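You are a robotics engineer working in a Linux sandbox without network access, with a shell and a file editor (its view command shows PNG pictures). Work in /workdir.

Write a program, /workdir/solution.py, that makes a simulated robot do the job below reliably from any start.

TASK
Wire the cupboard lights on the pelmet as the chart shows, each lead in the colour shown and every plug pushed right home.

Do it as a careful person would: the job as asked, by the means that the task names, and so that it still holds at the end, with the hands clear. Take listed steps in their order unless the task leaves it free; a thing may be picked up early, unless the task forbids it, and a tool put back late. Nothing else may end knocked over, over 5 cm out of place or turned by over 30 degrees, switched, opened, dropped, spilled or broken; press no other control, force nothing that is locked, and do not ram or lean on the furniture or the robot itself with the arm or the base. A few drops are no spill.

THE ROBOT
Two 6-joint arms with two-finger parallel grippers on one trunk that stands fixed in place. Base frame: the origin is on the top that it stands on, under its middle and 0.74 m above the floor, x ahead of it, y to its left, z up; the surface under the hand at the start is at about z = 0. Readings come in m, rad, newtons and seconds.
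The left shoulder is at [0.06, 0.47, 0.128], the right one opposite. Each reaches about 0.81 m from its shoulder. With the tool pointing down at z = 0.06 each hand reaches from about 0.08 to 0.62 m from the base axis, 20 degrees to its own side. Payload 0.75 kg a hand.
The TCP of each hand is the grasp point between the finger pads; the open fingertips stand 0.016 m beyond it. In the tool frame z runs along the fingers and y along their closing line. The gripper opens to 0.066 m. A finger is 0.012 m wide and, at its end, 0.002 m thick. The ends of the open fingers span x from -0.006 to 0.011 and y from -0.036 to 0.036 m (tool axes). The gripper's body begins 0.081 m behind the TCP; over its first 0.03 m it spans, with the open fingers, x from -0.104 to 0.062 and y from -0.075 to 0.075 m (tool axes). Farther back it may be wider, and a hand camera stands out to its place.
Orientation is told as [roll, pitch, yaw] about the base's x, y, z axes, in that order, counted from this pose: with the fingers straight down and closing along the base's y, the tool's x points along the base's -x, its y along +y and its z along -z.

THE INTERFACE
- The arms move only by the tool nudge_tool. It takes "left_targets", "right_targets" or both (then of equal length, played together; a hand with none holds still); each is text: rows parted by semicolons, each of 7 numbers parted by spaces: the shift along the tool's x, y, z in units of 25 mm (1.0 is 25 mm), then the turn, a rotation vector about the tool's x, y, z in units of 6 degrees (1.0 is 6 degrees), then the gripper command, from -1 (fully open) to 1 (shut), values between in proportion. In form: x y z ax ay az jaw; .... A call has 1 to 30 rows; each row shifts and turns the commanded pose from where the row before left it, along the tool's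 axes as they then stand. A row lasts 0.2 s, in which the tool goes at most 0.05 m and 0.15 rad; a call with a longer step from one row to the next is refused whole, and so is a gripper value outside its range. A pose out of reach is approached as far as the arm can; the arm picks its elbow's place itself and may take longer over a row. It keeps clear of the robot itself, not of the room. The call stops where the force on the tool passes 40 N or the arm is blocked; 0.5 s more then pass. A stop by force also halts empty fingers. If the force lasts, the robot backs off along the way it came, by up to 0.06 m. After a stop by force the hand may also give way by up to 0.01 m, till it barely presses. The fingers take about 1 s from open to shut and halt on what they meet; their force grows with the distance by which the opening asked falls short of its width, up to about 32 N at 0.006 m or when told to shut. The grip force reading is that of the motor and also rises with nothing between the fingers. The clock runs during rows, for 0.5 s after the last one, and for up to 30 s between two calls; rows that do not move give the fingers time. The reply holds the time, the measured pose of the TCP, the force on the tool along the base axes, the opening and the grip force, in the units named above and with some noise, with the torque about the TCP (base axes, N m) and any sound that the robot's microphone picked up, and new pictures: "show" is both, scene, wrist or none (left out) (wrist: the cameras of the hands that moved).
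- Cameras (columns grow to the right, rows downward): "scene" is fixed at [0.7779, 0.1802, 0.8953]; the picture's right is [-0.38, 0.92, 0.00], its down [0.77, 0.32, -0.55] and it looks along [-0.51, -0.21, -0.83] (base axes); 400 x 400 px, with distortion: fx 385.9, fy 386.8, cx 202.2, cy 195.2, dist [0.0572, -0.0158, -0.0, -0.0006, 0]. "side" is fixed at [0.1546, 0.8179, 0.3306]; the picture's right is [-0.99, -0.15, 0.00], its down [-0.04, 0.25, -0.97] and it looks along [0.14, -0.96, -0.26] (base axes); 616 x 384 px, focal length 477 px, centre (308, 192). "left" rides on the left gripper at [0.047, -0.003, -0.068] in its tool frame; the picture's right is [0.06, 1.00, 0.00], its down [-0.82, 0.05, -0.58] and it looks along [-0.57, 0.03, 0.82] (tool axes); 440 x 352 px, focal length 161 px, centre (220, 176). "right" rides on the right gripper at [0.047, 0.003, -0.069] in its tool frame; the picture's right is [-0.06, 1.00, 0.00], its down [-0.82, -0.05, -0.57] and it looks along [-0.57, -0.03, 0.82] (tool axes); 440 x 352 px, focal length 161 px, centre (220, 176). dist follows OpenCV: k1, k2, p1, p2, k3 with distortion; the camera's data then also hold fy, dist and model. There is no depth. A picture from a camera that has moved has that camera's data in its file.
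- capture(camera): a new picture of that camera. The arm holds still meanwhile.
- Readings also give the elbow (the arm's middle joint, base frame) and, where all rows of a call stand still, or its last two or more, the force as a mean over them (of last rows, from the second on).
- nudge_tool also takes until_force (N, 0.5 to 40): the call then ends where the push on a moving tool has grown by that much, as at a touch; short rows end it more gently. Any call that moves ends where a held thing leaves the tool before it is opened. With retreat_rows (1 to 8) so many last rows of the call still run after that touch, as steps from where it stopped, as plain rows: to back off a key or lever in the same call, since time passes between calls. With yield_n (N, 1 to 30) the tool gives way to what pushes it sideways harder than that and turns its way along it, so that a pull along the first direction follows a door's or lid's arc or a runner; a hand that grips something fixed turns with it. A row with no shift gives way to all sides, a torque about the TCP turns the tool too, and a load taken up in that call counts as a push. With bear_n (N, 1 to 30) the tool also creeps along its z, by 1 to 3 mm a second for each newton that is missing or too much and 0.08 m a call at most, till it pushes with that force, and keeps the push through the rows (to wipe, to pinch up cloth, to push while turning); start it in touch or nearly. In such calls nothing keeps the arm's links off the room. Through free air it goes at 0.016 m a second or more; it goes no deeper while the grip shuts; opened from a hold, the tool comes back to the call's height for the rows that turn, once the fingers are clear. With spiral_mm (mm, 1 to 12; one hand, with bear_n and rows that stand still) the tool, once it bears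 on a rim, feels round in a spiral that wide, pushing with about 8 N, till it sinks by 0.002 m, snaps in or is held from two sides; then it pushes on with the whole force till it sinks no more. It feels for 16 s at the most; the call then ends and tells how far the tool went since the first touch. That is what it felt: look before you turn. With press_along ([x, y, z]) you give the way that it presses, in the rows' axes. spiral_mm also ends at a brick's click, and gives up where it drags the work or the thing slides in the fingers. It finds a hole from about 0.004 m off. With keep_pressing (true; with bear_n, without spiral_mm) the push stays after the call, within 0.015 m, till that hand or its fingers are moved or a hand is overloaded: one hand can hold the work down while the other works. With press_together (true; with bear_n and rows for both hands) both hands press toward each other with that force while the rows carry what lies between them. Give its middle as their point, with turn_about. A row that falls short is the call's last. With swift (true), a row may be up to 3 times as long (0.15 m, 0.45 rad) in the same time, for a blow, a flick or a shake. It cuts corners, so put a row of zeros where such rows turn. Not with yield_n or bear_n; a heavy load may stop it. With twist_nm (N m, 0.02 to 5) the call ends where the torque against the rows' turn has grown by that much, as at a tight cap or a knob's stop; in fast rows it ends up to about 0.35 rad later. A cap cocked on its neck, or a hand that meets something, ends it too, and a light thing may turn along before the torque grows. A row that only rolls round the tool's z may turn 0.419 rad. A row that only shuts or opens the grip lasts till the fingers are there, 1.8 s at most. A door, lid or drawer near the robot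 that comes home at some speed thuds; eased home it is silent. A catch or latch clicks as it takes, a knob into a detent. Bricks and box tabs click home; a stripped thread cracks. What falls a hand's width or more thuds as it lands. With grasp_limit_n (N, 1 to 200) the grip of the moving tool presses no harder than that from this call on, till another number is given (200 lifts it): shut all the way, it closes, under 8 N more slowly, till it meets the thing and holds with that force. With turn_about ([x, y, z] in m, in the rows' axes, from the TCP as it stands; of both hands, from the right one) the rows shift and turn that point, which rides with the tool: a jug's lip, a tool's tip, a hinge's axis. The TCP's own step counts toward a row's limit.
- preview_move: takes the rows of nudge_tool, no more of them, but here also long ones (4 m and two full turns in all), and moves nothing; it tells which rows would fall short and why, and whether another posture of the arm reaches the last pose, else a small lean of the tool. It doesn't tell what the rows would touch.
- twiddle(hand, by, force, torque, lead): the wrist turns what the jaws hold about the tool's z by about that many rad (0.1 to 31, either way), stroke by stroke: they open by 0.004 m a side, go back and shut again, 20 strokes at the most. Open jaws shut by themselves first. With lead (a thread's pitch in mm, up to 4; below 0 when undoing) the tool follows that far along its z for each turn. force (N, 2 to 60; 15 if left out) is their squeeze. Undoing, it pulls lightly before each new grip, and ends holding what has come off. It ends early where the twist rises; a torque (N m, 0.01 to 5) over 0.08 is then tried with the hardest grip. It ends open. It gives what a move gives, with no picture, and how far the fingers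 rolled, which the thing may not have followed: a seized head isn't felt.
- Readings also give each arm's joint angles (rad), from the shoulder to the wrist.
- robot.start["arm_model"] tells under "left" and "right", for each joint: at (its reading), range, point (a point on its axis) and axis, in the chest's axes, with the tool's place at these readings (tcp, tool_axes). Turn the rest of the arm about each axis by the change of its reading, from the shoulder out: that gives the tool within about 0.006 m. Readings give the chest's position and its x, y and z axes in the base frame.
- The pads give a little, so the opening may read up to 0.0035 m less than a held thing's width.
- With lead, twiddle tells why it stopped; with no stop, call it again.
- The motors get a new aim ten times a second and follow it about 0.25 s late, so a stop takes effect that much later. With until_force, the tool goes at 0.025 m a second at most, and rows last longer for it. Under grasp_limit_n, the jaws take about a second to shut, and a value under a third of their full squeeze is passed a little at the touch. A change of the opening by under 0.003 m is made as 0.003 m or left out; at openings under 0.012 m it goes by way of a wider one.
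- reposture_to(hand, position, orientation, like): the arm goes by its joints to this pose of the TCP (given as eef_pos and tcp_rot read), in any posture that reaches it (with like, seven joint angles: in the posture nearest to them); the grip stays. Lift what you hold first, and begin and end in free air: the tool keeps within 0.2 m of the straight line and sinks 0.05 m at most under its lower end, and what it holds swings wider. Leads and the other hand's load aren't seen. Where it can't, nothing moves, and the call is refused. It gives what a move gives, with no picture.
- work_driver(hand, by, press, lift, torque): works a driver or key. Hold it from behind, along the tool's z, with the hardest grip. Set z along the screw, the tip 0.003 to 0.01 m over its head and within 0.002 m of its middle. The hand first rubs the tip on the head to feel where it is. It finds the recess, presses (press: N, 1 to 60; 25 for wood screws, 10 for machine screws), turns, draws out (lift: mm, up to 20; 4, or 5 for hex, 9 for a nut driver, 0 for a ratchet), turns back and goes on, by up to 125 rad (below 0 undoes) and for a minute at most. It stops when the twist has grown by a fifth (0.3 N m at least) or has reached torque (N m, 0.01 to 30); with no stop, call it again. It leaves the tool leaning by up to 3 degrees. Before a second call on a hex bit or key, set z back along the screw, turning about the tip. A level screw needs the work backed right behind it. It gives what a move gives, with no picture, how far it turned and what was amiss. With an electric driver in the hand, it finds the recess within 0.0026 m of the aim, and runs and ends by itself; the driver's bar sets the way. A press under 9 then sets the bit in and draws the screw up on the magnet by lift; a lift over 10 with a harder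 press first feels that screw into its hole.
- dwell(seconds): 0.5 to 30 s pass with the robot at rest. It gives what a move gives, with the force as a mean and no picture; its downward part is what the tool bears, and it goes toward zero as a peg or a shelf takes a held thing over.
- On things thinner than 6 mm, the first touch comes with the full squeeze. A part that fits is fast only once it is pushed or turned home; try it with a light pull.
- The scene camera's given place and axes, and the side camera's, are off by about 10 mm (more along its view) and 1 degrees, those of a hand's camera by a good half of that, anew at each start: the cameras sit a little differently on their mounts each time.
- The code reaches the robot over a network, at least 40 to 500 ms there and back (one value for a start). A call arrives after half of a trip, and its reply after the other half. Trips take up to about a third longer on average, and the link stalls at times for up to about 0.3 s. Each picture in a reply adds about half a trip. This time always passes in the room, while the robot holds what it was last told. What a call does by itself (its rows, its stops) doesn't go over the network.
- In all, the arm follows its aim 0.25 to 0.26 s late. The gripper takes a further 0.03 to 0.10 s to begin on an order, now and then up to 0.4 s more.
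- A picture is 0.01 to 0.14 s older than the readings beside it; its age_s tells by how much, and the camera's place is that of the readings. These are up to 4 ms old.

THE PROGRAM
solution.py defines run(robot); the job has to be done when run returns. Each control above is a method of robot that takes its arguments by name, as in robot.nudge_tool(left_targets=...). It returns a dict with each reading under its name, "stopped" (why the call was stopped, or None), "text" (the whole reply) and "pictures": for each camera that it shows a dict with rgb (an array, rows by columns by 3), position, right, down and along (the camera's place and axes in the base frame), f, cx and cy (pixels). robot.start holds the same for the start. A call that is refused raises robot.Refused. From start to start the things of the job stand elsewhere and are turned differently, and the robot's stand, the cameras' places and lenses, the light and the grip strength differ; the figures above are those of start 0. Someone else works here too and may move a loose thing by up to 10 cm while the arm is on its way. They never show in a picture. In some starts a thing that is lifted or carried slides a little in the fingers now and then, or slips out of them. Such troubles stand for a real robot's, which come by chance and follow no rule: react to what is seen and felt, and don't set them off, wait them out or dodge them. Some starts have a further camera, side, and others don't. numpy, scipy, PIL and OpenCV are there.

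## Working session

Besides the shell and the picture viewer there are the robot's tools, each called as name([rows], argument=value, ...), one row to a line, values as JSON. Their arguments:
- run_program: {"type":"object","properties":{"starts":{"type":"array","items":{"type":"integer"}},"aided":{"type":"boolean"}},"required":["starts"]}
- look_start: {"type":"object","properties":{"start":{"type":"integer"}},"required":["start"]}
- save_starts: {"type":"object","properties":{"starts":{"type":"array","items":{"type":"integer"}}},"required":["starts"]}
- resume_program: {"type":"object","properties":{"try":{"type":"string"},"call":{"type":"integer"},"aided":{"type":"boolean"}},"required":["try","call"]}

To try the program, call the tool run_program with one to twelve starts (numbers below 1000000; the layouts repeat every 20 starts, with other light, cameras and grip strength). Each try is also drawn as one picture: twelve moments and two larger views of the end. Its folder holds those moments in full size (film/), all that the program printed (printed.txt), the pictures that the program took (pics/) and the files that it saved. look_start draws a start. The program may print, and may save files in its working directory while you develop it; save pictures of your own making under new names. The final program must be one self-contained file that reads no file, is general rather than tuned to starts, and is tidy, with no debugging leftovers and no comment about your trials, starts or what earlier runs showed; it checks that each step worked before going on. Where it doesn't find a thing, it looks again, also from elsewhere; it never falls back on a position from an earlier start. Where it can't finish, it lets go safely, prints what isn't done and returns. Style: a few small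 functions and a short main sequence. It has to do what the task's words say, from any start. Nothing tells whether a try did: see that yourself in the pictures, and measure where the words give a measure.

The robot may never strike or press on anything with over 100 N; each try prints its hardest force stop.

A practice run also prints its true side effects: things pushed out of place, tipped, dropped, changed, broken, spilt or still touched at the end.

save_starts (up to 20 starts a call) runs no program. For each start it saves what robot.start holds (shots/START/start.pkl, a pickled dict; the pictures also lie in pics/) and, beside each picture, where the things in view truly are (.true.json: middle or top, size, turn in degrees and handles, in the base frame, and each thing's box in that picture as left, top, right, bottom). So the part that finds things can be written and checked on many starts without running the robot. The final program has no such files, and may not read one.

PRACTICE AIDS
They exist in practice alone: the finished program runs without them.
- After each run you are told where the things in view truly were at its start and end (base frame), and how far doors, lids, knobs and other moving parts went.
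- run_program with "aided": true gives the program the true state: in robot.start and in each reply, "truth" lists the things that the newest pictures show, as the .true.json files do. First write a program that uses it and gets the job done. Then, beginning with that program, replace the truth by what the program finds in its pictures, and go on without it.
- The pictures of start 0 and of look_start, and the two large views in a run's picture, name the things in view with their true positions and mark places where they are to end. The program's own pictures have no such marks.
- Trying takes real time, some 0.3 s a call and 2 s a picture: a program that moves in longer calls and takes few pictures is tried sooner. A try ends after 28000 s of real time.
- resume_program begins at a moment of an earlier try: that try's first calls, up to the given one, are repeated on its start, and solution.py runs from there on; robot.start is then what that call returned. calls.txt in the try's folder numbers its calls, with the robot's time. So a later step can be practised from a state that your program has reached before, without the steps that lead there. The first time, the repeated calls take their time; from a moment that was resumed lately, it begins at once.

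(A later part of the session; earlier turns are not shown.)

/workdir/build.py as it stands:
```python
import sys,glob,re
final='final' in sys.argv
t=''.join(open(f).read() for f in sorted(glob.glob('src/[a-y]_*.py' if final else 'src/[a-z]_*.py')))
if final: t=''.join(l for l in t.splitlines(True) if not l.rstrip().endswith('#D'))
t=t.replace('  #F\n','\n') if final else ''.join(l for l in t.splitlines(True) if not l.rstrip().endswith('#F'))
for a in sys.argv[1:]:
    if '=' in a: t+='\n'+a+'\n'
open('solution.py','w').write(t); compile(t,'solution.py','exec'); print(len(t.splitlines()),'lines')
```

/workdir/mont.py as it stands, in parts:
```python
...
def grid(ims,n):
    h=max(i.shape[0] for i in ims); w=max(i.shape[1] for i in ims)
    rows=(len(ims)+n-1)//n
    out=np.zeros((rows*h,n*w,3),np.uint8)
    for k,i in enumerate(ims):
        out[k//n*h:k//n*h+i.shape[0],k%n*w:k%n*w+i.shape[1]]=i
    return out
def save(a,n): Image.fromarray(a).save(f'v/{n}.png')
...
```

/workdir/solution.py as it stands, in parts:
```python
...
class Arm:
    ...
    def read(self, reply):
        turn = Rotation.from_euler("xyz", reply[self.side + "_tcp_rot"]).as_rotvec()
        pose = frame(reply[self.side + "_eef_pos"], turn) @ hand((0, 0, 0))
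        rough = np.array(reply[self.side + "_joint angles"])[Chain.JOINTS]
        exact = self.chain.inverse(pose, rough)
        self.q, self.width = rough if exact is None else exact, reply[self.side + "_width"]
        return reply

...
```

```bash
cd /workdir && python build.py final && python -c "import solution" && awk 'length>120' solution.py; grep -n -i -E "dev_|#D|#F|ADVERSE|open\(|truth|pickle|start [0-9]" solution.py; python -m pyflakes solution.py 2>&1 | head; python - <<'E'
import ast,re
s=open('/workdir/solution.py').read(); t=ast.parse(s)
names=[n.name for n in ast.walk(t) if isinstance(n,(ast.FunctionDef,ast.ClassDef))]
print('unused:',[n for n in names if len(re.findall(r'\b'+n+r'\b',s))<2])
print(sorted([(n.end_lineno-n.lineno+1,n.name) for n in ast.walk(t) if isinstance(n,ast.FunctionDef)])[-6:])
E
grep -n "#" solution.py | cut -c1-140; ls runs/032_start279/pics | tail -8; ls runs/032_start279/film
```

```text
1072 lines
python3.13: No module named pyflakes
unused: []
[(21, 'tow'), (22, 'fetch'), (23, 'plugs'), (25, '__init__'), (36, 'update'), (39, 'identify')]
19:# Sockets along the pelmet from its middle (left is positive) and their height over the table.
22:# The chart: colour and the two sockets of each lead, the sockets counted from the left.
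28:# A plug's frame is in the middle of its body, with x along the pin.
34:# Corners of a shape round a finger, in the tool frame with y from the pad.
95:# The hand on a plug, in the plug's frame, and the jaws' opening before and after.
304:            # What is burnt out in all channels is brighter than it reads.
356:        # White on a plug may be gloss.
479:        # The aim must lie this far beyond a joint to move it: sag + friction, or sag - friction.
544:        # Far from its aim without any force: the robot has dropped that aim, as it does to keep clear of itself.
589:            # The shortest turn might lead into the wrist's stop.
616:        # The soft waist bears only so much; the other joints make up for it.
1031:                # Near the pelmet, wired cables are off the table: the fingers catch them from farther aside.
1039:        # Fingers that open wide inside a loop of cable would lift it.
857_right.json
857_right.png
859_right.json
859_right.png
861_right.json
861_right.png
863_right.json
863_right.png
00_0s.png
01_46s.png
02_109s.png
03_152s.png
04_242s.png
05_336s.png
06_524s.png
07_717s.png
08_888s.png
09_1038s.png
10_1277s.png
11_1456s.png
```

```bash
cd /workdir && cp -r src src_033 && cp solution.py final_v2.py && ls runs | grep -E "start(302|304|305|306|310|311|314|316|317|339|308|313)$"; md5sum solution.py
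```

```text
d3f0bd51ea3559c11c5de411d0e220a4  solution.py
```

run_program(starts=[302,304,305,306,308,310,311,313,314,316,317,339])

```text
start 302: the program ran to its end; ended at 1150 s after 627 calls; force stops 7, the hardest at 40 N; side effects: none; picture: runs/033_start302/film.png
truly, at the start (base frame, m): red lead middle [0.277, 0.446, 0.003]; red plug middle [0.396, 0.444, 0.007], turned -105.0 degrees; red plug middle [0.382, 0.39, 0.007], turned -105.0 degrees; blue lead middle [0.178, 0.233, 0.003]; blue plug middle [0.299, 0.225, 0.007], turned -108.0 degrees; blue plug middle [0.282, 0.171, 0.007], turned -108.0 degrees; red lead middle [0.284, 0.197, 0.004]; red plug middle [0.401, 0.201, 0.007], turned -100.0 degrees; red plug middle [0.391, 0.145, 0.007], turned -100.0 degrees; white lead middle [0.259, 0.011, 0.003]; white plug middle [0.365, 0.07, 0.007], turned -74.0 degrees; white plug middle [0.38, 0.016, 0.007], turned -74.0 degrees; white lead middle [0.299, -0.101, 0.003]; white plug middle [0.411, -0.056, 0.007], turned -84.0 degrees; white plug middle [0.417, -0.112, 0.007], turned -84.0 degrees; blue lead middle [0.203, -0.129, 0.003]
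truly, at the end (base frame, m): red lead middle [0.337, 0.325, 0.016]; red plug middle [0.451, 0.364, 0.034], turned -90.0 degrees; red plug middle [0.451, 0.298, 0.034], turned -90.0 degrees; blue lead middle [0.337, 0.16, 0.016]; blue plug middle [0.454, 0.196, 0.034], turned -90.0 degrees; blue plug middle [0.454, 0.133, 0.034], turned -90.0 degrees; red lead middle [0.377, 0.146, 0.041]; red plug middle [0.452, 0.262, 0.034], turned -90.0 degrees; red plug middle [0.452, 0.046, 0.034], turned -90.0 degrees; white lead middle [0.338, 0.05, 0.016]; white plug middle [0.454, 0.097, 0.034], turned -90.0 degrees; white plug middle [0.454, 0.01, 0.034], turned -90.0 degrees; white lead middle [0.34, -0.076, 0.015]; white plug middle [0.454, -0.026, 0.034], turned -90.0 degrees; white plug middle [0.454, -0.113, 0.034], turned -90.0 degrees; blue lead middle [0.339, -0.167, 0.015]
Setback: stopped in row 1 (left hand): the force on the tool passed its limit at 40 N (the readings are from after the stop); the commanded pose is now the measured one
Setback: stopped in row 5 (left hand): the force on the tool passed its limit at 40 N (the readings are from after the stop); the commanded pose is now the measured one
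Setback: stopped in row 5 (left hand): the force on the tool passed its limit at 40 N (the readings are from after the stop); the commanded pose is now the measured one
Setback: stopped in row 6 (left hand): the force on the tool passed its limit at 40 N (the readings are from after the stop); the commanded pose is now the measured one
Setback: stopped in row 5 (right hand): the force on the tool passed its limit at 40 N (the readings are from after the stop); the commanded pose is now the measured one
Setback: stopped in row 5 (right hand): the force on the tool passed its limit at 40 N (the readings are from after the stop); the commanded pose is now the measured one
Setback: stopped in row 5 (left hand): the force on the tool passed its limit at 40 N (the readings are from after the stop); the commanded pose is now the measured one

start 304: the program ran to its end; ended at 1149 s after 599 calls; force stops 8, the hardest at 40 N; side effects: none; picture: runs/033_start304/film.png
truly, at the start (base frame, m): red lead middle [0.255, 0.301, 0.003]; red plug middle [0.366, 0.347, 0.007], turned -74.0 degrees; red plug middle [0.371, 0.292, 0.007], turned -82.0 degrees; blue lead middle [0.254, 0.204, 0.003]; blue plug middle [0.37, 0.233, 0.007], turned -88.0 degrees; blue plug middle [0.374, 0.177, 0.007], turned -95.0 degrees; red lead middle [0.227, 0.103, 0.003]; red plug middle [0.338, 0.144, 0.007], turned -83.0 degrees; red plug middle [0.345, 0.089, 0.007], turned -83.0 degrees; white lead middle [0.272, -0.009, 0.003]; white plug middle [0.385, 0.035, 0.007], turned -82.0 degrees; white plug middle [0.393, -0.02, 0.007], turned -82.0 degrees; white lead middle [0.215, -0.101, 0.003]; white plug middle [0.334, -0.081, 0.007], turned -94.0 degrees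; white plug middle [0.33, -0.137, 0.007], turned -94.0 degrees; blue lead middle [0.227, -0.23, 0.003]
truly, at the end (base frame, m): red lead middle [0.337, 0.275, 0.016]; red plug middle [0.451, 0.314, 0.033], turned -90.0 degrees; red plug middle [0.452, 0.248, 0.034], turned -90.0 degrees; blue lead middle [0.338, 0.108, 0.017]; blue plug middle [0.454, 0.146, 0.034], turned -90.0 degrees; blue plug middle [0.454, 0.083, 0.034], turned -90.0 degrees; red lead middle [0.348, 0.102, 0.016]; red plug middle [0.452, 0.212, 0.034], turned -90.0 degrees; red plug middle [0.452, -0.004, 0.034], turned -90.0 degrees; white lead middle [0.338, 0.0, 0.015]; white plug middle [0.454, 0.047, 0.034], turned -90.0 degrees; white plug middle [0.454, -0.04, 0.034], turned -90.0 degrees; white lead middle [0.338, -0.115, 0.016]; white plug middle [0.454, -0.076, 0.034], turned -90.0 degrees; white plug middle [0.454, -0.163, 0.034], turned -90.0 degrees; blue lead middle [0.338, -0.225, 0.015]
Setback: stopped in row 5 (right hand): the force on the tool passed its limit at 40 N (the readings are from after the stop); the commanded pose is now the measured one
Setback: stopped in row 5 (left hand): the force on the tool passed its limit at 40 N (the readings are from after the stop); the commanded pose is now the measured one
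Setback: stopped in row 5 (right hand): the force on the tool passed its limit at 40 N (the readings are from after the stop); the commanded pose is now the measured one
Setback: stopped in row 5 (left hand): the force on the tool passed its limit at 40 N (the readings are from after the stop); the commanded pose is now the measured one
Setback: stopped in row 5 (left hand): the force on the tool passed its limit at 40 N (the readings are from after the stop); the commanded pose is now the measured one
Setback: stopped in row 5 (right hand): the force on the tool passed its limit at 40 N (the readings are from after the stop); the commanded pose is now the measured one
Setback: stopped in row 5 (right hand): the force on the tool passed its limit at 40 N (the readings are from after the stop); the commanded pose is now the measured one
Setback: stopped in row 5 (right hand): the force on the tool passed its limit at 40 N (the readings are from after the stop); the commanded pose is now the measured one

start 305: the program ran to its end; ended at 1239 s after 581 calls; force stops 12, the hardest at 40 N; side effects: none; picture: runs/033_start305/film.png
truly, at the start (base frame, m): red lead middle [0.13, 0.319, 0.003]; red plug middle [0.241, 0.361, 0.007], turned -83.0 degrees; red plug middle [0.248, 0.306, 0.007], turned -83.0 degrees; blue lead middle [0.131, 0.233, 0.003]; blue plug middle [0.25, 0.255, 0.007], turned -93.0 degrees; blue plug middle [0.247, 0.199, 0.007], turned -93.0 degrees; red lead middle [0.122, 0.136, 0.003]; red plug middle [0.241, 0.136, 0.007], turned -103.0 degrees; red plug middle [0.228, 0.082, 0.007], turned -103.0 degrees; white lead middle [0.19, 0.009, 0.003]; white plug middle [0.31, 0.029, 0.007], turned -94.0 degrees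; white plug middle [0.306, -0.027, 0.007], turned -94.0 degrees; white lead middle [0.172, -0.079, 0.003]; white plug middle [0.292, -0.068, 0.007], turned -98.0 degrees; white plug middle [0.284, -0.124, 0.007], turned -98.0 degrees; blue lead middle [0.052, -0.162, 0.003]
truly, at the end (base frame, m): red lead middle [0.238, 0.275, 0.016]; red plug middle [0.352, 0.314, 0.034], turned -90.0 degrees; red plug middle [0.352, 0.248, 0.034], turned -90.0 degrees; blue lead middle [0.238, 0.108, 0.017]; blue plug middle [0.354, 0.146, 0.034], turned -90.0 degrees; blue plug middle [0.354, 0.083, 0.034], turned -90.0 degrees; red lead middle [0.248, 0.102, 0.017]; red plug middle [0.352, 0.212, 0.034], turned -90.0 degrees; red plug middle [0.352, -0.004, 0.034], turned -90.0 degrees; white lead middle [0.238, 0.007, 0.015]; white plug middle [0.354, 0.047, 0.034], turned -90.0 degrees; white plug middle [0.354, -0.04, 0.034], turned -90.0 degrees; white lead middle [0.238, -0.123, 0.016]; white plug middle [0.354, -0.076, 0.034], turned -90.0 degrees; white plug middle [0.354, -0.163, 0.034], turned -90.0 degrees; blue lead middle [0.238, -0.226, 0.015]
Setback: stopped in row 5 (right hand): the force on the tool passed its limit at 40 N (the readings are from after the stop); the commanded pose is now the measured one
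Setback: stopped in row 5 (right hand): the force on the tool passed its limit at 40 N (the readings are from after the stop); the commanded pose is now the measured one
Setback: stopped in row 5 (right hand): the force on the tool passed its limit at 40 N (the readings are from after the stop); the commanded pose is now the measured one
Setback: stopped in row 5 (right hand): the force on the tool passed its limit at 40 N (the readings are from after the stop); the commanded pose is now the measured one
Setback: stopped in row 5 (left hand): the force on the tool passed its limit at 40 N (the readings are from after the stop); the commanded pose is now the measured one
Setback: stopped in row 5 (right hand): the force on the tool passed its limit at 40 N (the readings are from after the stop); the commanded pose is now the measured one
Setback: stopped in row 5 (right hand): the force on the tool passed its limit at 40 N (the readings are from after the stop); the commanded pose is now the measured one
Setback: stopped in row 4 (left hand): the force on the tool passed its limit at 40 N (the readings are from after the stop); the commanded pose is now the measured one
Setback: stopped in row 6 (left hand): the force on the tool passed its limit at 40 N (the readings are from after the stop); the commanded pose is now the measured one
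Setback: stopped in row 6 (left hand): the force on the tool passed its limit at 40 N (the readings are from after the stop); the commanded pose is now the measured one
Setback: stopped in row 5 (left hand): the force on the tool passed its limit at 40 N (the readings are from after the stop); the commanded pose is now the measured one
Setback: stopped in row 6 (left hand): the force on the tool passed its limit at 40 N (the readings are from after the stop); the commanded pose is now the measured one

start 306: the program ran to its end; ended at 1360 s after 635 calls; force stops 9, the hardest at 40 N; side effects: none; picture: runs/033_start306/film.png
truly, at the start (base frame, m): red lead middle [0.156, 0.3, 0.003]; red plug middle [0.267, 0.344, 0.007], turned -82.0 degrees; red plug middle [0.274, 0.288, 0.007], turned -82.0 degrees; blue lead middle [0.234, 0.234, 0.003]; blue plug middle [0.346, 0.282, 0.007], turned -80.0 degrees; blue plug middle [0.356, 0.226, 0.007], turned -80.0 degrees; red lead middle [0.19, 0.097, 0.003]; red plug middle [0.299, 0.145, 0.007], turned -80.0 degrees; red plug middle [0.309, 0.09, 0.007], turned -80.0 degrees; white lead middle [0.215, -0.024, 0.003]; white plug middle [0.321, 0.035, 0.007], turned -74.0 degrees; white plug middle [0.336, -0.019, 0.007], turned -74.0 degrees; white lead middle [0.217, -0.125, 0.003]; white plug middle [0.331, -0.087, 0.007], turned -85.0 degrees; white plug middle [0.337, -0.143, 0.007], turned -85.0 degrees; blue lead middle [0.209, -0.259, 0.003]
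truly, at the end (base frame, m): red lead middle [0.287, 0.275, 0.015]; red plug middle [0.401, 0.314, 0.034], turned -90.0 degrees; red plug middle [0.401, 0.248, 0.033], turned -90.0 degrees; blue lead middle [0.287, 0.108, 0.016]; blue plug middle [0.404, 0.146, 0.034], turned -90.0 degrees; blue plug middle [0.404, 0.083, 0.034], turned -90.0 degrees; red lead middle [0.297, 0.102, 0.016]; red plug middle [0.401, 0.212, 0.033], turned -90.0 degrees; red plug middle [0.401, -0.004, 0.033], turned -90.0 degrees; white lead middle [0.288, 0.001, 0.015]; white plug middle [0.404, 0.047, 0.034], turned -90.0 degrees; white plug middle [0.404, -0.04, 0.034], turned -90.0 degrees; white lead middle [0.288, -0.123, 0.016]; white plug middle [0.404, -0.076, 0.034], turned -90.0 degrees; white plug middle [0.404, -0.163, 0.034], turned -90.0 degrees; blue lead middle [0.288, -0.226, 0.015]
Setback: stopped in row 5 (right hand): the force on the tool passed its limit at 40 N (the readings are from after the stop); the commanded pose is now the measured one
Setback: stopped in row 5 (right hand): the force on the tool passed its limit at 40 N (the readings are from after the stop); the commanded pose is now the measured one
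Setback: stopped in row 5 (right hand): the force on the tool passed its limit at 40 N (the readings are from after the stop); the commanded pose is now the measured one
Setback: stopped in row 4 (left hand): the force on the tool passed its limit at 40 N (the readings are from after the stop); the commanded pose is now the measured one
Setback: stopped in row 5 (right hand): the force on the tool passed its limit at 40 N (the readings are from after the stop); the commanded pose is now the measured one
Setback: the plug lies too near the pelmet
Setback: stopped in row 5 (left hand): the force on the tool passed its limit at 40 N (the readings are from after the stop); the commanded pose is now the measured one
Setback: stopped in row 5 (left hand): the force on the tool passed its limit at 40 N (the readings are from after the stop); the commanded pose is now the measured one
Setback: stopped in row 5 (left hand): the force on the tool passed its limit at 40 N (the readings are from after the stop); the commanded pose is now the measured one
Setback: stopped in row 6 (left hand): the force on the tool passed its limit at 40 N (the readings are from after the stop); the commanded pose is now the measured one
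Setback: stopped in row 6 (left hand): the arm was blocked; the commanded pose is now the measured one

start 308: the program ran to its end; ended at 1189 s after 641 calls; force stops 6, the hardest at 40 N; side effects: none; picture: runs/033_start308/film.png
truly, at the start (base frame, m): red lead middle [0.193, 0.296, 0.003]; red plug middle [0.311, 0.313, 0.007], turned -96.0 degrees; red plug middle [0.306, 0.257, 0.007], turned -96.0 degrees; blue lead middle [0.162, 0.095, 0.003]; blue plug middle [0.278, 0.121, 0.007], turned -90.0 degrees; blue plug middle [0.282, 0.063, 0.007], turned -90.0 degrees; red lead middle [0.238, 0.043, 0.003]; red plug middle [0.343, 0.087, 0.007], turned -88.0 degrees; red plug middle [0.362, 0.032, 0.007], turned -82.0 degrees; white lead middle [0.233, -0.058, 0.003]; white plug middle [0.359, -0.048, 0.007], turned -93.0 degrees; white plug middle [0.339, -0.101, 0.007], turned -97.0 degrees; white lead middle [0.237, -0.145, 0.003]; white plug middle [0.353, -0.151, 0.007], turned -107.0 degrees; white plug middle [0.346, -0.207, 0.007], turned -110.0 degrees; blue lead middle [0.205, -0.268, 0.003]
truly, at the end (base frame, m): red lead middle [0.287, 0.226, 0.016]; red plug middle [0.402, 0.264, 0.034], turned -90.0 degrees; red plug middle [0.402, 0.198, 0.034], turned -90.0 degrees; blue lead middle [0.288, 0.074, 0.016]; blue plug middle [0.404, 0.096, 0.034], turned -90.0 degrees; blue plug middle [0.404, 0.033, 0.034], turned -90.0 degrees; red lead middle [0.298, 0.055, 0.018]; red plug middle [0.402, 0.162, 0.034], turned -90.0 degrees; red plug middle [0.402, -0.054, 0.034], turned -90.0 degrees; white lead middle [0.288, -0.044, 0.015]; white plug middle [0.404, -0.003, 0.034], turned -90.0 degrees;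 white plug middle [0.404, -0.09, 0.034], turned -90.0 degrees; white lead middle [0.288, -0.165, 0.016]; white plug middle [0.404, -0.126, 0.034], turned -90.0 degrees; white plug middle [0.404, -0.213, 0.034], turned -90.0 degrees; blue lead middle [0.288, -0.269, 0.015]
Setback: stopped in row 5 (right hand): the force on the tool passed its limit at 40 N (the readings are from after the stop); the commanded pose is now the measured one
Setback: stopped in row 6 (left hand): the force on the tool passed its limit at 40 N (the readings are from after the stop); the commanded pose is now the measured one
Setback: stopped in row 6 (right hand): the force on the tool passed its limit at 40 N (the readings are from after the stop); the commanded pose is now the measured one
Setback: stopped in row 5 (left hand): the force on the tool passed its limit at 40 N (the readings are from after the stop); the commanded pose is now the measured one
Setback: stopped in row 6 (right hand): the force on the tool passed its limit at 40 N (the readings are from after the stop); the commanded pose is now the measured one
Setback: stopped in row 6 (right hand): the arm was blocked; the commanded pose is now the measured one
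Setback: stopped in row 5 (right hand): the force on the tool passed its limit at 40 N (the readings are from after the stop); the commanded pose is now the measured one

start 310: the program ran to its end; ended at 1140 s after 593 calls; force stops 5, the hardest at 40 N; side effects: none; picture: runs/033_start310/film.png
truly, at the start (base frame, m): red lead middle [0.28, 0.411, 0.003]; red plug middle [0.399, 0.408, 0.007], turned -105.0 degrees; red plug middle [0.384, 0.354, 0.007], turned -105.0 degrees; blue lead middle [0.234, 0.249, 0.003]; blue plug middle [0.338, 0.311, 0.007], turned -73.0 degrees; blue plug middle [0.355, 0.258, 0.007], turned -73.0 degrees; red lead middle [0.289, 0.168, 0.003]; red plug middle [0.408, 0.178, 0.007], turned -99.0 degrees; red plug middle [0.4, 0.123, 0.007], turned -99.0 degrees; white lead middle [0.292, 0.057, 0.004]; white plug middle [0.413, 0.067, 0.007], turned -98.0 degrees; white plug middle [0.405, 0.012, 0.007], turned -98.0 degrees; white lead middle [0.278, -0.011, 0.003]; white plug middle [0.389, -0.06, 0.007], turned -127.0 degrees; white plug middle [0.356, -0.105, 0.007], turned -127.0 degrees; blue lead middle [0.296, -0.246, 0.003]
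truly, at the end (base frame, m): red lead middle [0.338, 0.326, 0.016]; red plug middle [0.452, 0.364, 0.034], turned -90.0 degrees; red plug middle [0.452, 0.298, 0.034], turned -90.0 degrees; blue lead middle [0.338, 0.158, 0.017]; blue plug middle [0.454, 0.196, 0.034], turned -90.0 degrees; blue plug middle [0.454, 0.133, 0.034], turned -90.0 degrees; red lead middle [0.348, 0.152, 0.017]; red plug middle [0.452, 0.262, 0.034], turned -90.0 degrees; red plug middle [0.452, 0.046, 0.034], turned -90.0 degrees; white lead middle [0.338, 0.056, 0.016]; white plug middle [0.454, 0.097, 0.034], turned -90.0 degrees; white plug middle [0.454, 0.01, 0.034], turned -90.0 degrees; white lead middle [0.338, -0.066, 0.016]; white plug middle [0.454, -0.026, 0.034], turned -90.0 degrees; white plug middle [0.454, -0.113, 0.034], turned -90.0 degrees; blue lead middle [0.338, -0.173, 0.015]
Setback: stopped in row 5 (left hand): the force on the tool passed its limit at 40 N (the readings are from after the stop); the commanded pose is now the measured one
Setback: stopped in row 5 (left hand): the force on the tool passed its limit at 40 N (the readings are from after the stop); the commanded pose is now the measured one
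Setback: stopped in row 5 (right hand): the force on the tool passed its limit at 40 N (the readings are from after the stop); the commanded pose is now the measured one
Setback: stopped in row 6 (left hand): the force on the tool passed its limit at 40 N (the readings are from after the stop); the commanded pose is now the measured one
Setback: stopped in row 5 (right hand): the force on the tool passed its limit at 40 N (the readings are from after the stop); the commanded pose is now the measured one

start 311: the program ran to its end; ended at 1239 s after 670 calls; force stops 10, the hardest at 40 N; side effects: none; picture: runs/033_start311/film.png
truly, at the start (base frame, m): red lead middle [0.247, 0.342, 0.003]; red plug middle [0.363, 0.372, 0.007], turned -89.0 degrees; red plug middle [0.364, 0.316, 0.007], turned -89.0 degrees; blue lead middle [0.263, 0.241, 0.004]; blue plug middle [0.384, 0.254, 0.007], turned -100.0 degrees; blue plug middle [0.377, 0.198, 0.007], turned -99.0 degrees; red lead middle [0.301, 0.193, 0.003]; red plug middle [0.409, 0.143, 0.007], turned -128.0 degrees; red plug middle [0.374, 0.1, 0.007], turned -128.0 degrees; white lead middle [0.27, 0.009, 0.003]; white plug middle [0.391, 0.007, 0.007], turned -104.0 degrees; white plug middle [0.377, -0.047, 0.007], turned -104.0 degrees; white lead middle [0.244, -0.082, 0.003]; white plug middle [0.363, -0.108, 0.007], turned -116.0 degrees; white plug middle [0.338, -0.159, 0.007], turned -116.0 degrees; blue lead middle [0.239, -0.297, 0.003]
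truly, at the end (base frame, m): red lead middle [0.337, 0.276, 0.017]; red plug middle [0.452, 0.314, 0.034], turned -90.0 degrees; red plug middle [0.452, 0.248, 0.034], turned -90.0 degrees; blue lead middle [0.338, 0.109, 0.016]; blue plug middle [0.454, 0.146, 0.034], turned -90.0 degrees; blue plug middle [0.454, 0.083, 0.034], turned -90.0 degrees; red lead middle [0.348, 0.103, 0.016]; red plug middle [0.452, 0.212, 0.034], turned -90.0 degrees; red plug middle [0.451, -0.004, 0.033], turned -90.0 degrees; white lead middle [0.338, 0.007, 0.016]; white plug middle [0.454, 0.047, 0.034], turned -90.0 degrees; white plug middle [0.454, -0.04, 0.034], turned -90.0 degrees; white lead middle [0.338, -0.115, 0.016]; white plug middle [0.454, -0.076, 0.034], turned -90.0 degrees; white plug middle [0.454, -0.163, 0.034], turned -90.0 degrees; blue lead middle [0.338, -0.225, 0.015]
Setback: stopped in row 5 (left hand): the force on the tool passed its limit at 40 N (the readings are from after the stop); the commanded pose is now the measured one
Setback: stopped in row 5 (right hand): the force on the tool passed its limit at 40 N (the readings are from after the stop); the commanded pose is now the measured one
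Setback: stopped in row 5 (left hand): the force on the tool passed its limit at 40 N (the readings are from after the stop); the commanded pose is now the measured one
Setback: stopped in row 13 (left hand): the force on the tool passed its limit at 40 N (the readings are from after the stop); the commanded pose is now the measured one
Setback: stopped in row 4 (left hand): the force on the tool passed its limit at 40 N (the readings are from after the stop); the commanded pose is now the measured one
Setback: stopped in row 5 (right hand): the force on the tool passed its limit at 40 N (the readings are from after the stop); the commanded pose is now the measured one
Setback: stopped in row 6 (right hand): the force on the tool passed its limit at 40 N (the readings are from after the stop); the commanded pose is now the measured one
Setback: stopped in row 6 (right hand): the force on the tool passed its limit at 40 N (the readings are from after the stop); the commanded pose is now the measured one
Setback: stopped in row 5 (right hand): the force on the tool passed its limit at 40 N (the readings are from after the stop); the commanded pose is now the measured one
Setback: the plug lies too near the pelmet
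Setback: stopped in row 5 (right hand): the force on the tool passed its limit at 40 N (the readings are from after the stop); the commanded pose is now the measured one

start 313: the program ran to its end; ended at 1572 s after 753 calls; force stops 11, the hardest at 40 N; side effects: none; picture: runs/033_start313/film.png
truly, at the start (base frame, m): red lead middle [0.26, 0.395, 0.003]; red plug middle [0.373, 0.355, 0.007], turned -123.0 degrees; red plug middle [0.343, 0.309, 0.007], turned -122.0 degrees; blue lead middle [0.299, 0.265, 0.003]; blue plug middle [0.417, 0.296, 0.007], turned -86.0 degrees; blue plug middle [0.417, 0.239, 0.007], turned -89.0 degrees; red lead middle [0.305, 0.137, 0.003]; red plug middle [0.418, 0.173, 0.007], turned -86.0 degrees; red plug middle [0.422, 0.118, 0.007], turned -86.0 degrees; white lead middle [0.281, 0.019, 0.003]; white plug middle [0.402, 0.016, 0.007], turned -105.0 degrees; white plug middle [0.388, -0.038, 0.007], turned -105.0 degrees; white lead middle [0.222, -0.075, 0.003]; white plug middle [0.343, -0.082, 0.007], turned -107.0 degrees; white plug middle [0.326, -0.136, 0.007], turned -107.0 degrees; blue lead middle [0.21, -0.223, 0.003]
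truly, at the end (base frame, m): red lead middle [0.338, 0.275, 0.016]; red plug middle [0.452, 0.314, 0.034], turned -90.0 degrees; red plug middle [0.452, 0.248, 0.034], turned -90.0 degrees; blue lead middle [0.337, 0.108, 0.017]; blue plug middle [0.454, 0.146, 0.034], turned -90.0 degrees; blue plug middle [0.454, 0.083, 0.034], turned -90.0 degrees; red lead middle [0.348, 0.102, 0.017]; red plug middle [0.452, 0.212, 0.034], turned -90.0 degrees; red plug middle [0.452, -0.004, 0.034], turned -90.0 degrees; white lead middle [0.338, 0.007, 0.016]; white plug middle [0.454, 0.047, 0.034], turned -90.0 degrees; white plug middle [0.454, -0.04, 0.034], turned -90.0 degrees; white lead middle [0.338, -0.117, 0.016]; white plug middle [0.454, -0.076, 0.034], turned -90.0 degrees; white plug middle [0.454, -0.163, 0.034], turned -90.0 degrees; blue lead middle [0.337, -0.227, 0.015]
Setback: stopped in row 5 (left hand): the force on the tool passed its limit at 40 N (the readings are from after the stop); the commanded pose is now the measured one
Setback: the plug doesn't go in
Setback: stopped in row 5 (right hand): the force on the tool passed its limit at 40 N (the readings are from after the stop); the commanded pose is now the measured one
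Setback: stopped in row 4 (left hand): the force on the tool passed its limit at 40 N (the readings are from after the stop); the commanded pose is now the measured one
Setback: stopped in row 6 (left hand): the force on the tool passed its limit at 40 N (the readings are from after the stop); the commanded pose is now the measured one
Setback: stopped in row 6 (left hand): the force on the tool passed its limit at 40 N (the readings are from after the stop); the commanded pose is now the measured one
Setback: stopped in row 6 (left hand): the force on the tool passed its limit at 40 N (the readings are from after the stop); the commanded pose is now the measured one
Setback: the plug doesn't go in
Setback: stopped in row 6 (right hand): the force on the tool passed its limit at 40 N (the readings are from after the stop); the commanded pose is now the measured one
Setback: stopped in row 5 (right hand): the force on the tool passed its limit at 40 N (the readings are from after the stop); the commanded pose is now the measured one
Setback: stopped in row 5 (right hand): the force on the tool passed its limit at 40 N (the readings are from after the stop); the commanded pose is now the measured one
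Setback: stopped in row 5 (right hand): the force on the tool passed its limit at 40 N (the readings are from after the stop); the commanded pose is now the measured one
Setback: stopped in row 6 (right hand): the force on the tool passed its limit at 40 N (the readings are from after the stop); the commanded pose is now the measured one

start 314: the program ran to its end; ended at 1098 s after 590 calls; force stops 9, the hardest at 40 N; side effects: none; picture: runs/033_start314/film.png
truly, at the start (base frame, m): red lead middle [0.256, 0.421, 0.003]; red plug middle [0.371, 0.389, 0.007], turned -119.0 degrees; red plug middle [0.344, 0.34, 0.007], turned -119.0 degrees; blue lead middle [0.274, 0.272, 0.003]; blue plug middle [0.393, 0.292, 0.007], turned -94.0 degrees; blue plug middle [0.39, 0.236, 0.007], turned -94.0 degrees; red lead middle [0.233, 0.112, 0.003]; red plug middle [0.352, 0.123, 0.007], turned -98.0 degrees; red plug middle [0.344, 0.068, 0.007], turned -98.0 degrees; white lead middle [0.261, -0.024, 0.003]; white plug middle [0.38, -0.001, 0.007], turned -92.0 degrees; white plug middle [0.378, -0.057, 0.007], turned -92.0 degrees; white lead middle [0.245, -0.138, 0.003]; white plug middle [0.357, -0.092, 0.007], turned -81.0 degrees; white plug middle [0.366, -0.148, 0.007], turned -81.0 degrees; blue lead middle [0.3, -0.301, 0.003]
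truly, at the end (base frame, m): red lead middle [0.338, 0.275, 0.016]; red plug middle [0.452, 0.314, 0.034], turned -90.0 degrees; red plug middle [0.452, 0.248, 0.034], turned -90.0 degrees; blue lead middle [0.347, 0.094, 0.021]; blue plug middle [0.454, 0.146, 0.034], turned -90.0 degrees; blue plug middle [0.454, 0.083, 0.034], turned -90.0 degrees; red lead middle [0.348, 0.101, 0.016]; red plug middle [0.452, 0.212, 0.034], turned -90.0 degrees; red plug middle [0.451, -0.004, 0.033], turned -90.0 degrees; white lead middle [0.338, 0.007, 0.015]; white plug middle [0.454, 0.047, 0.034], turned -90.0 degrees; white plug middle [0.454, -0.04, 0.034], turned -90.0 degrees; white lead middle [0.338, -0.124, 0.016]; white plug middle [0.454, -0.076, 0.034], turned -90.0 degrees; white plug middle [0.454, -0.163, 0.034], turned -90.0 degrees; blue lead middle [0.339, -0.242, 0.015]
Setback: stopped in row 5 (left hand): the force on the tool passed its limit at 40 N (the readings are from after the stop); the commanded pose is now the measured one
Setback: stopped in row 5 (right hand): the force on the tool passed its limit at 40 N (the readings are from after the stop); the commanded pose is now the measured one
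Setback: stopped in row 6 (right hand): the force on the tool passed its limit at 40 N (the readings are from after the stop); the commanded pose is now the measured one
Setback: stopped in row 5 (right hand): the force on the tool passed its limit at 40 N (the readings are from after the stop); the commanded pose is now the measured one
Setback: stopped in row 5 (left hand): the force on the tool passed its limit at 40 N (the readings are from after the stop); the commanded pose is now the measured one
Setback: stopped in row 5 (left hand): the force on the tool passed its limit at 40 N (the readings are from after the stop); the commanded pose is now the measured one
Setback: stopped in row 6 (left hand): the force on the tool passed its limit at 40 N (the readings are from after the stop); the commanded pose is now the measured one
Setback: stopped in row 5 (right hand): the force on the tool passed its limit at 40 N (the readings are from after the stop); the commanded pose is now the measured one
Setback: stopped in row 6 (right hand): the force on the tool passed its limit at 40 N (the readings are from after the stop); the commanded pose is now the measured one

start 316: the program ran to its end; ended at 1287 s after 587 calls; force stops 7, the hardest at 40 N; side effects: none; picture: runs/033_start316/film.png
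truly, at the start (base frame, m): red lead middle [0.28, 0.334, 0.003]; red plug middle [0.393, 0.371, 0.007], turned -85.0 degrees; red plug middle [0.398, 0.316, 0.007], turned -85.0 degrees; blue lead middle [0.236, 0.237, 0.003]; blue plug middle [0.355, 0.265, 0.007], turned -90.0 degrees; blue plug middle [0.355, 0.209, 0.007], turned -90.0 degrees; red lead middle [0.234, 0.088, 0.003]; red plug middle [0.347, 0.127, 0.007], turned -84.0 degrees; red plug middle [0.351, 0.072, 0.007], turned -87.0 degrees; white lead middle [0.248, 0.019, 0.004]; white plug middle [0.368, 0.017, 0.007], turned -103.0 degrees; white plug middle [0.356, -0.037, 0.007], turned -106.0 degrees; white lead middle [0.292, -0.073, 0.003]; white plug middle [0.412, -0.089, 0.007], turned -111.0 degrees; white plug middle [0.392, -0.142, 0.007], turned -111.0 degrees; blue lead middle [0.167, -0.175, 0.003]
truly, at the end (base frame, m): red lead middle [0.337, 0.275, 0.016]; red plug middle [0.452, 0.314, 0.034], turned -90.0 degrees; red plug middle [0.452, 0.248, 0.034], turned -90.0 degrees; blue lead middle [0.337, 0.108, 0.017]; blue plug middle [0.454, 0.146, 0.034], turned -90.0 degrees; blue plug middle [0.454, 0.083, 0.034], turned -90.0 degrees; red lead middle [0.348, 0.102, 0.017]; red plug middle [0.451, 0.212, 0.035], turned -90.0 degrees; red plug middle [0.452, -0.004, 0.034], turned -90.0 degrees; white lead middle [0.338, 0.007, 0.015]; white plug middle [0.454, 0.047, 0.034], turned -90.0 degrees; white plug middle [0.454, -0.04, 0.034], turned -90.0 degrees; white lead middle [0.338, -0.115, 0.016]; white plug middle [0.454, -0.076, 0.034], turned -90.0 degrees; white plug middle [0.454, -0.163, 0.034], turned -90.0 degrees; blue lead middle [0.338, -0.233, 0.015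]
Setback: stopped in row 5 (left hand): the force on the tool passed its limit at 40 N (the readings are from after the stop); the commanded pose is now the measured one
Setback: stopped in row 5 (right hand): the force on the tool passed its limit at 40 N (the readings are from after the stop); the commanded pose is now the measured one
Setback: stopped in row 5 (left hand): the force on the tool passed its limit at 40 N (the readings are from after the stop); the commanded pose is now the measured one
Setback: stopped in row 5 (left hand): the force on the tool passed its limit at 40 N (the readings are from after the stop); the commanded pose is now the measured one
Setback: stopped in row 6 (left hand): the force on the tool passed its limit at 40 N (the readings are from after the stop); the commanded pose is now the measured one
Setback: stopped in row 6 (right hand): the force on the tool passed its limit at 40 N (the readings are from after the stop); the commanded pose is now the measured one
Setback: stopped in row 5 (right hand): the force on the tool passed its limit at 40 N (the readings are from after the stop); the commanded pose is now the measured one

start 317: the program ran to its end; ended at 1188 s after 590 calls; force stops 13, the hardest at 40 N; side effects: none; picture: runs/033_start317/film.png
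truly, at the start (base frame, m): red lead middle [0.229, 0.252, 0.004]; red plug middle [0.336, 0.307, 0.007], turned -74.0 degrees; red plug middle [0.346, 0.258, 0.007], turned -77.0 degrees; blue lead middle [0.24, 0.178, 0.004]; blue plug middle [0.36, 0.195, 0.007], turned -89.0 degrees; blue plug middle [0.355, 0.142, 0.007], turned -97.0 degrees; red lead middle [0.3, 0.059, 0.003]; red plug middle [0.419, 0.071, 0.007], turned -98.0 degrees; red plug middle [0.411, 0.016, 0.007], turned -98.0 degrees; white lead middle [0.263, -0.084, 0.003]; white plug middle [0.379, -0.05, 0.007], turned -87.0 degrees; white plug middle [0.382, -0.106, 0.007], turned -87.0 degrees; white lead middle [0.244, -0.186, 0.003]; white plug middle [0.362, -0.155, 0.007], turned -88.0 degrees; white plug middle [0.362, -0.211, 0.007], turned -89.0 degrees; blue lead middle [0.192, -0.258, 0.003]
truly, at the end (base frame, m): red lead middle [0.348, 0.193, 0.018]; red plug middle [0.452, 0.264, 0.034], turned -90.0 degrees; red plug middle [0.452, 0.198, 0.034], turned -90.0 degrees; blue lead middle [0.34, 0.084, 0.017]; blue plug middle [0.454, 0.096, 0.034], turned -90.0 degrees; blue plug middle [0.454, 0.033, 0.034], turned -90.0 degrees; red lead middle [0.348, 0.054, 0.016]; red plug middle [0.451, 0.162, 0.035], turned -89.0 degrees; red plug middle [0.452, -0.054, 0.034], turned -91.0 degrees; white lead middle [0.339, -0.05, 0.014]; white plug middle [0.454, -0.003, 0.034], turned -90.0 degrees; white plug middle [0.454, -0.09, 0.034], turned -90.0 degrees; white lead middle [0.338, -0.166, 0.016]; white plug middle [0.454, -0.126, 0.034], turned -90.0 degrees; white plug middle [0.454, -0.213, 0.034], turned -90.0 degrees; blue lead middle [0.338, -0.281, 0.015]
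Setback: stopped in row 5 (right hand): the force on the tool passed its limit at 40 N (the readings are from after the stop); the commanded pose is now the measured one
Setback: stopped in row 5 (right hand): the force on the tool passed its limit at 40 N (the readings are from after the stop); the commanded pose is now the measured one
Setback: stopped in row 5 (right hand): the force on the tool passed its limit at 40 N (the readings are from after the stop); the commanded pose is now the measured one
Setback: stopped in row 3 (right hand): the force on the tool passed its limit at 40 N (the readings are from after the stop); the commanded pose is now the measured one
Setback: stopped in row 6 (right hand): the force on the tool passed its limit at 40 N (the readings are from after the stop); the commanded pose is now the measured one
Setback: stopped in row 5 (right hand): the force on the tool passed its limit at 40 N (the readings are from after the stop); the commanded pose is now the measured one
Setback: stopped in row 5 (left hand): the force on the tool passed its limit at 40 N (the readings are from after the stop); the commanded pose is now the measured one
Setback: stopped in row 5 (left hand): the force on the tool passed its limit at 40 N (the readings are from after the stop); the commanded pose is now the measured one
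Setback: stopped in row 6 (left hand): the force on the tool passed its limit at 40 N (the readings are from after the stop); the commanded pose is now the measured one
Setback: stopped in row 5 (left hand): the force on the tool passed its limit at 40 N (the readings are from after the stop); the commanded pose is now the measured one
Setback: stopped in row 5 (left hand): the force on the tool passed its limit at 40 N (the readings are from after the stop); the commanded pose is now the measured one
Setback: stopped in row 6 (right hand): the force on the tool passed its limit at 40 N (the readings are from after the stop); the commanded pose is now the measured one
Setback: stopped in row 5 (right hand): the force on the tool passed its limit at 40 N (the readings are from after the stop); the commanded pose is now the measured one

start 339: the program ran to its end; ended at 1974 s after 951 calls; force stops 15, the hardest at 40 N; side effects: none; picture: runs/033_start339/film.png
truly, at the start (base frame, m): red lead middle [0.114, 0.221, 0.004]; red plug middle [0.214, 0.287, 0.007], turned -70.0 degrees; red plug middle [0.232, 0.234, 0.007], turned -70.0 degrees; blue lead middle [0.194, 0.21, 0.003]; blue plug middle [0.304, 0.262, 0.007], turned -78.0 degrees; blue plug middle [0.316, 0.207, 0.007], turned -78.0 degrees; red lead middle [0.167, 0.122, 0.003]; red plug middle [0.287, 0.155, 0.007], turned -83.0 degrees; red plug middle [0.278, 0.099, 0.007], turned -84.0 degrees; white lead middle [0.158, 0.047, 0.003]; white plug middle [0.273, 0.036, 0.007], turned -111.0 degrees; white plug middle [0.266, -0.017, 0.007], turned -111.0 degrees; white lead middle [0.117, -0.126, 0.003]; white plug middle [0.23, -0.081, 0.007], turned -81.0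 degrees; white plug middle [0.238, -0.136, 0.007], turned -81.0 degrees; blue lead middle [0.099, -0.241, 0.004]
truly, at the end (base frame, m): red lead middle [0.24, 0.277, 0.017]; red plug middle [0.352, 0.314, 0.034], turned -90.0 degrees; red plug middle [0.352, 0.248, 0.034], turned -90.0 degrees; blue lead middle [0.238, 0.117, 0.015]; blue plug middle [0.354, 0.146, 0.034], turned -90.0 degrees; blue plug middle [0.354, 0.083, 0.034], turned -90.0 degrees; red lead middle [0.248, 0.105, 0.016]; red plug middle [0.352, 0.212, 0.034], turned -90.0 degrees; red plug middle [0.352, -0.004, 0.034], turned -90.0 degrees; white lead middle [0.238, 0.007, 0.016]; white plug middle [0.354, 0.047, 0.034], turned -90.0 degrees; white plug middle [0.354, -0.04, 0.034], turned -90.0 degrees; white lead middle [0.238, -0.123, 0.016]; white plug middle [0.354, -0.076, 0.034], turned -90.0 degrees; white plug middle [0.354, -0.163, 0.034], turned -90.0 degrees; blue lead middle [0.239, -0.242, 0.014]
ped in row 5 (right hand): the force on the tool passed its limit at 40 N (the readings are from after the stop); the commanded pose is now the measured one
Setback: stopped in row 5 (right hand): the force on the tool passed its limit at 40 N (the readings are from after the stop); the commanded pose is now the measured one
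Setback: stopped in row 5 (right hand): the force on the tool passed its limit at 40 N (the readings are from after the stop); the commanded pose is now the measured one
Setback: stopped in row 6 (right hand): the force on the tool passed its limit at 40 N (the readings are from after the stop); the commanded pose is now the measured one
Setback: stopped in row 6 (right hand): the force on the tool passed its limit at 40 N (the readings are from after the stop); the commanded pose is now the measured one
Setback: stopped in row 5 (right hand): the force on the tool passed its limit at 40 N (the readings are from after the stop); the commanded pose is now the measured one
Setback: stopped in row 6 (right hand): the arm was blocked; the commanded pose is now the measured one
Setback: the plug lies too near the pelmet
Setback: the fingers hold the wrong thing
Setback: the hand would meet the robot's body
Setback: the cable can't be reached
Setback: the hand would meet the robot's body
Setback: the cable can't be reached
Setback: the plug lies too near the pelmet
Setback: the fingers hold the wrong thing
Setback: stopped in row 6 (right hand): the force on the tool passed its limit at 40 N (the readings are from after the stop); the commanded pose is now the measured one
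Setback: the hand would meet the robot's body
Setback: the plug lies too near the pelmet
Setback: the fingers hold the wrong thing
Setback: the plug lies too near the pelmet
Setback: the fingers hold the wrong thing
Setback: the plug lies too near the pelmet
Setback: the fingers hold the wrong thing
Setback: the plug lies too near the pelmet
Setback: the fingers hold the wrong thing
Setback: the plug lies too near the pelmet
Setback: the fingers hold the wrong thing
Setback: the plug lies too near the pelmet
Setback: stopped in row 3 (right hand): the force on the tool changed by as much as was asked; the commanded pose now lies on the row's line, as far along as the tool got
Setback: the plug lies too near the pelmet
Setback: the fingers hold the wrong thing
Setback: no further plug can be found and reached
Not done: the blue lead between sockets 12 and 13 from the left.
```

```bash
cd /workdir && cut -c1-100 runs/033_start339/printed.txt | head -30; ls runs/033_start339/pics | grep png | wc -l; ls runs/033_start339/pics | grep png | tr '\n' ' ' | sed 's/.png//g; s/_right/r/g; s/_left/l/g' | cut -c1-1500; cat runs/033_start339/pics/$(ls runs/033_start339/pics | grep json | tail -1)
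```

```text
Setback: stopped in row 5 (left hand): the force on the tool passed its limit at 40 N (the readings 
Setback: stopped in row 5 (right hand): the force on the tool passed its limit at 40 N (the readings
Setback: stopped in row 5 (left hand): the force on the tool passed its limit at 40 N (the readings 
Setback: stopped in row 6 (left hand): the force on the tool passed its limit at 40 N (the readings 
Setback: stopped in row 6 (left hand): the arm was blocked; the commanded pose is now the measured o
Setback: stopped in row 6 (left hand): the force on the tool passed its limit at 40 N (the readings 
Setback: stopped in row 5 (right hand): the force on the tool passed its limit at 40 N (the readings
Setback: stopped in row 5 (right hand): the force on the tool passed its limit at 40 N (the readings
Setback: stopped in row 6 (left hand): the force on the tool passed its limit at 40 N (the readings 
Setback: stopped in row 6 (left hand): the arm was blocked; the commanded pose is now the measured o
Setback: stopped in row 5 (right hand): the force on the tool passed its limit at 40 N (the readings
Setback: stopped in row 5 (right hand): the force on the tool passed its limit at 40 N (the readings
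Setback: stopped in row 5 (right hand): the force on the tool passed its limit at 40 N (the readings
Setback: stopped in row 6 (right hand): the force on the tool passed its limit at 40 N (the readings
Setback: stopped in row 6 (right hand): the force on the tool passed its limit at 40 N (the readings
Setback: stopped in row 5 (right hand): the force on the tool passed its limit at 40 N (the readings
Setback: stopped in row 6 (right hand): the arm was blocked; the commanded pose is now the measured 
Setback: the plug lies too near the pelmet
Setback: the fingers hold the wrong thing
Setback: the hand would meet the robot's body
Setback: the cable can't be reached
Setback: the hand would meet the robot's body
Setback: the cable can't be reached
Setback: the plug lies too near the pelmet
Setback: the fingers hold the wrong thing
Setback: stopped in row 6 (right hand): the force on the tool passed its limit at 40 N (the readings
Setback: the hand would meet the robot's body
Setback: the plug lies too near the pelmet
Setback: the fingers hold the wrong thing
Setback: the plug lies too near the pelmet
208
000l 000r 000_scene 000_side 005l 007l 010l 013l 016l 018l 024r 027r 029r 032r 035r 037r 044l 046l 049l 052l 056r 058r 061r 064r 070l 082l 084l 1000r 1003l 1005l 1007l 1009l 1012r 1014r 1016r 1018r 102l 104l 106l 109l 115r 124r 127r 144r 146r 148r 150r 157l 166l 168l 183l 186l 188l 190l 196l 205l 207l 223l 225l 227l 230l 235l 244l 246l 261l 263l 265l 268l 273l 282l 284l 300l 302l 304l 306l 312r 320r 322r 337r 339r 341r 343r 349r 359r 361r 375r 377r 380r 382r 387l 396l 398l 413l 415l 418l 420l 425l 438l 452l 454l 456l 458l 464l 474l 476l 491l 493l 495l 497l 502r 511r 513r 535r 538r 540r 542r 547r 555r 557r 573r 575r 577r 579r 587r 600r 602r 604r 606r 611r 624r 638r 640r 642r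 644r 655r 657r 659r 661r 671r 673r 675r 677r 686r 696r 698r 700r 702r 707r 715r 717r 732r 734r 736r 738r 747r 764r 766r 768r 770r 778r 788r 790r 792r 795r 800r 808r 810r 825r 827r 829r 831r 840r 850r 852r 854r 856r 864r 875r 877r 880r 882r 890r 900r 902r 904r 906r 914r 924r 927r 929r 931r 939r 951r 953r 955r 957r 965r 976r 978r 980r 982r 985l 987l 989l 991l 994r 996r 998r 
{"position": [0.154, -0.3208, 0.2933], "right": [0.064, 0.9978, -0.0136], "down": [0.9605, -0.0579, 0.272], "along": [0.2707, -0.0305, -0.9622], "f": 160.7, "cx": 220.0, "cy": 176.0, "age_s": 0.037}
```

View /workdir/runs/033_start339/film.png

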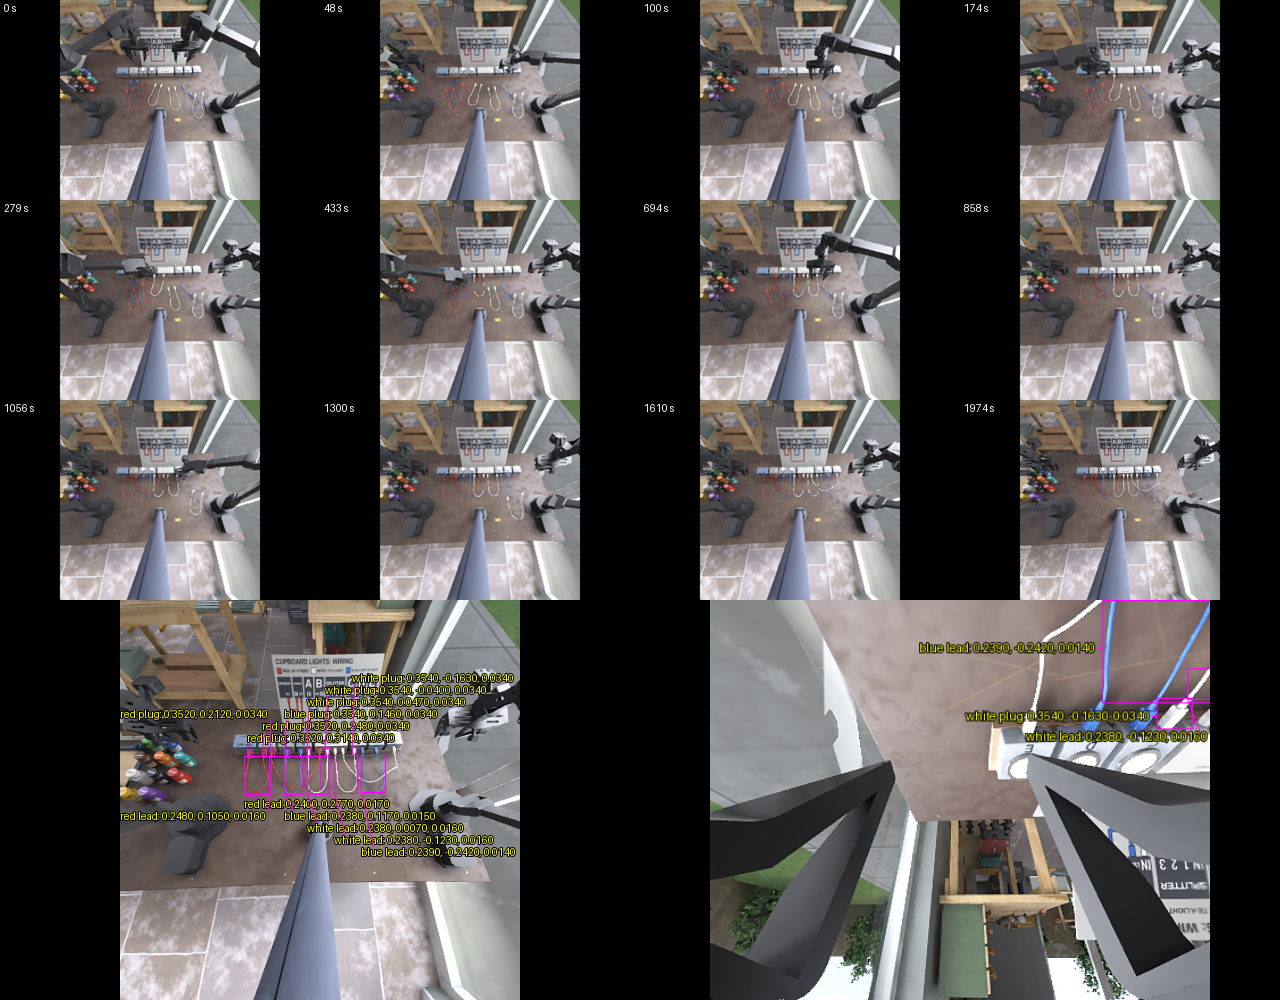

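```bash
cd /workdir && cat > pv.py <<'E'
from mont import *
run=sys.argv[1]; ims=[]
for a in sys.argv[2:]:
    f=glob.glob(f'runs/{run}/pics/{int(a):03d}_*.png')[0]; rgb=cv2.imread(f)[:,:,::-1]
    im=np.ascontiguousarray(cv2.resize(np.ascontiguousarray(rgb[40:300,110:330][::-1,::-1]),None,fx=1.35,fy=1.35,interpolation=cv2.INTER_CUBIC)); cv2.putText(im,a,(3,14),0,0.5,(255,255,0),1); ims.append(im)
save(grid(ims,4),'a')
E
sed -i '1a import glob' pv.py; python pv.py 033_start339 502 511 513 542 555 557 579 587 778 939 965 1018; sed -n 508,536p runs/033_start339/calls.txt | tr '\n' ';'
```

```text
508 1059.8 s nudge_tool;509 1061.4 s nudge_tool;510 1063.5 s nudge_tool;511 1065.1 s nudge_tool;512 1066.5 s nudge_tool;513 1068.3 s nudge_tool;514 1069.7 s nudge_tool;515 1072.3 s nudge_tool;516 1073.3 s nudge_tool;517 1076.5 s nudge_tool;518 1077.5 s nudge_tool;519 1080.9 s nudge_tool;520 1081.9 s nudge_tool;521 1085.2 s nudge_tool;522 1086.1 s nudge_tool;523 1087.4 s reposture_to;524 1096.2 s nudge_tool;525 1098.0 s nudge_tool;526 1099.8 s nudge_tool;527 1100.4 s preview_move;528 1103.2 s nudge_tool;529 1105.2 s nudge_tool;530 1106.2 s nudge_tool;531 1108.3 s nudge_tool;532 1110.5 s nudge_tool;533 1112.3 s nudge_tool;534 1113.9 s nudge_tool;535 1115.5 s nudge_tool;536 1117.1 s nudge_tool;
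```

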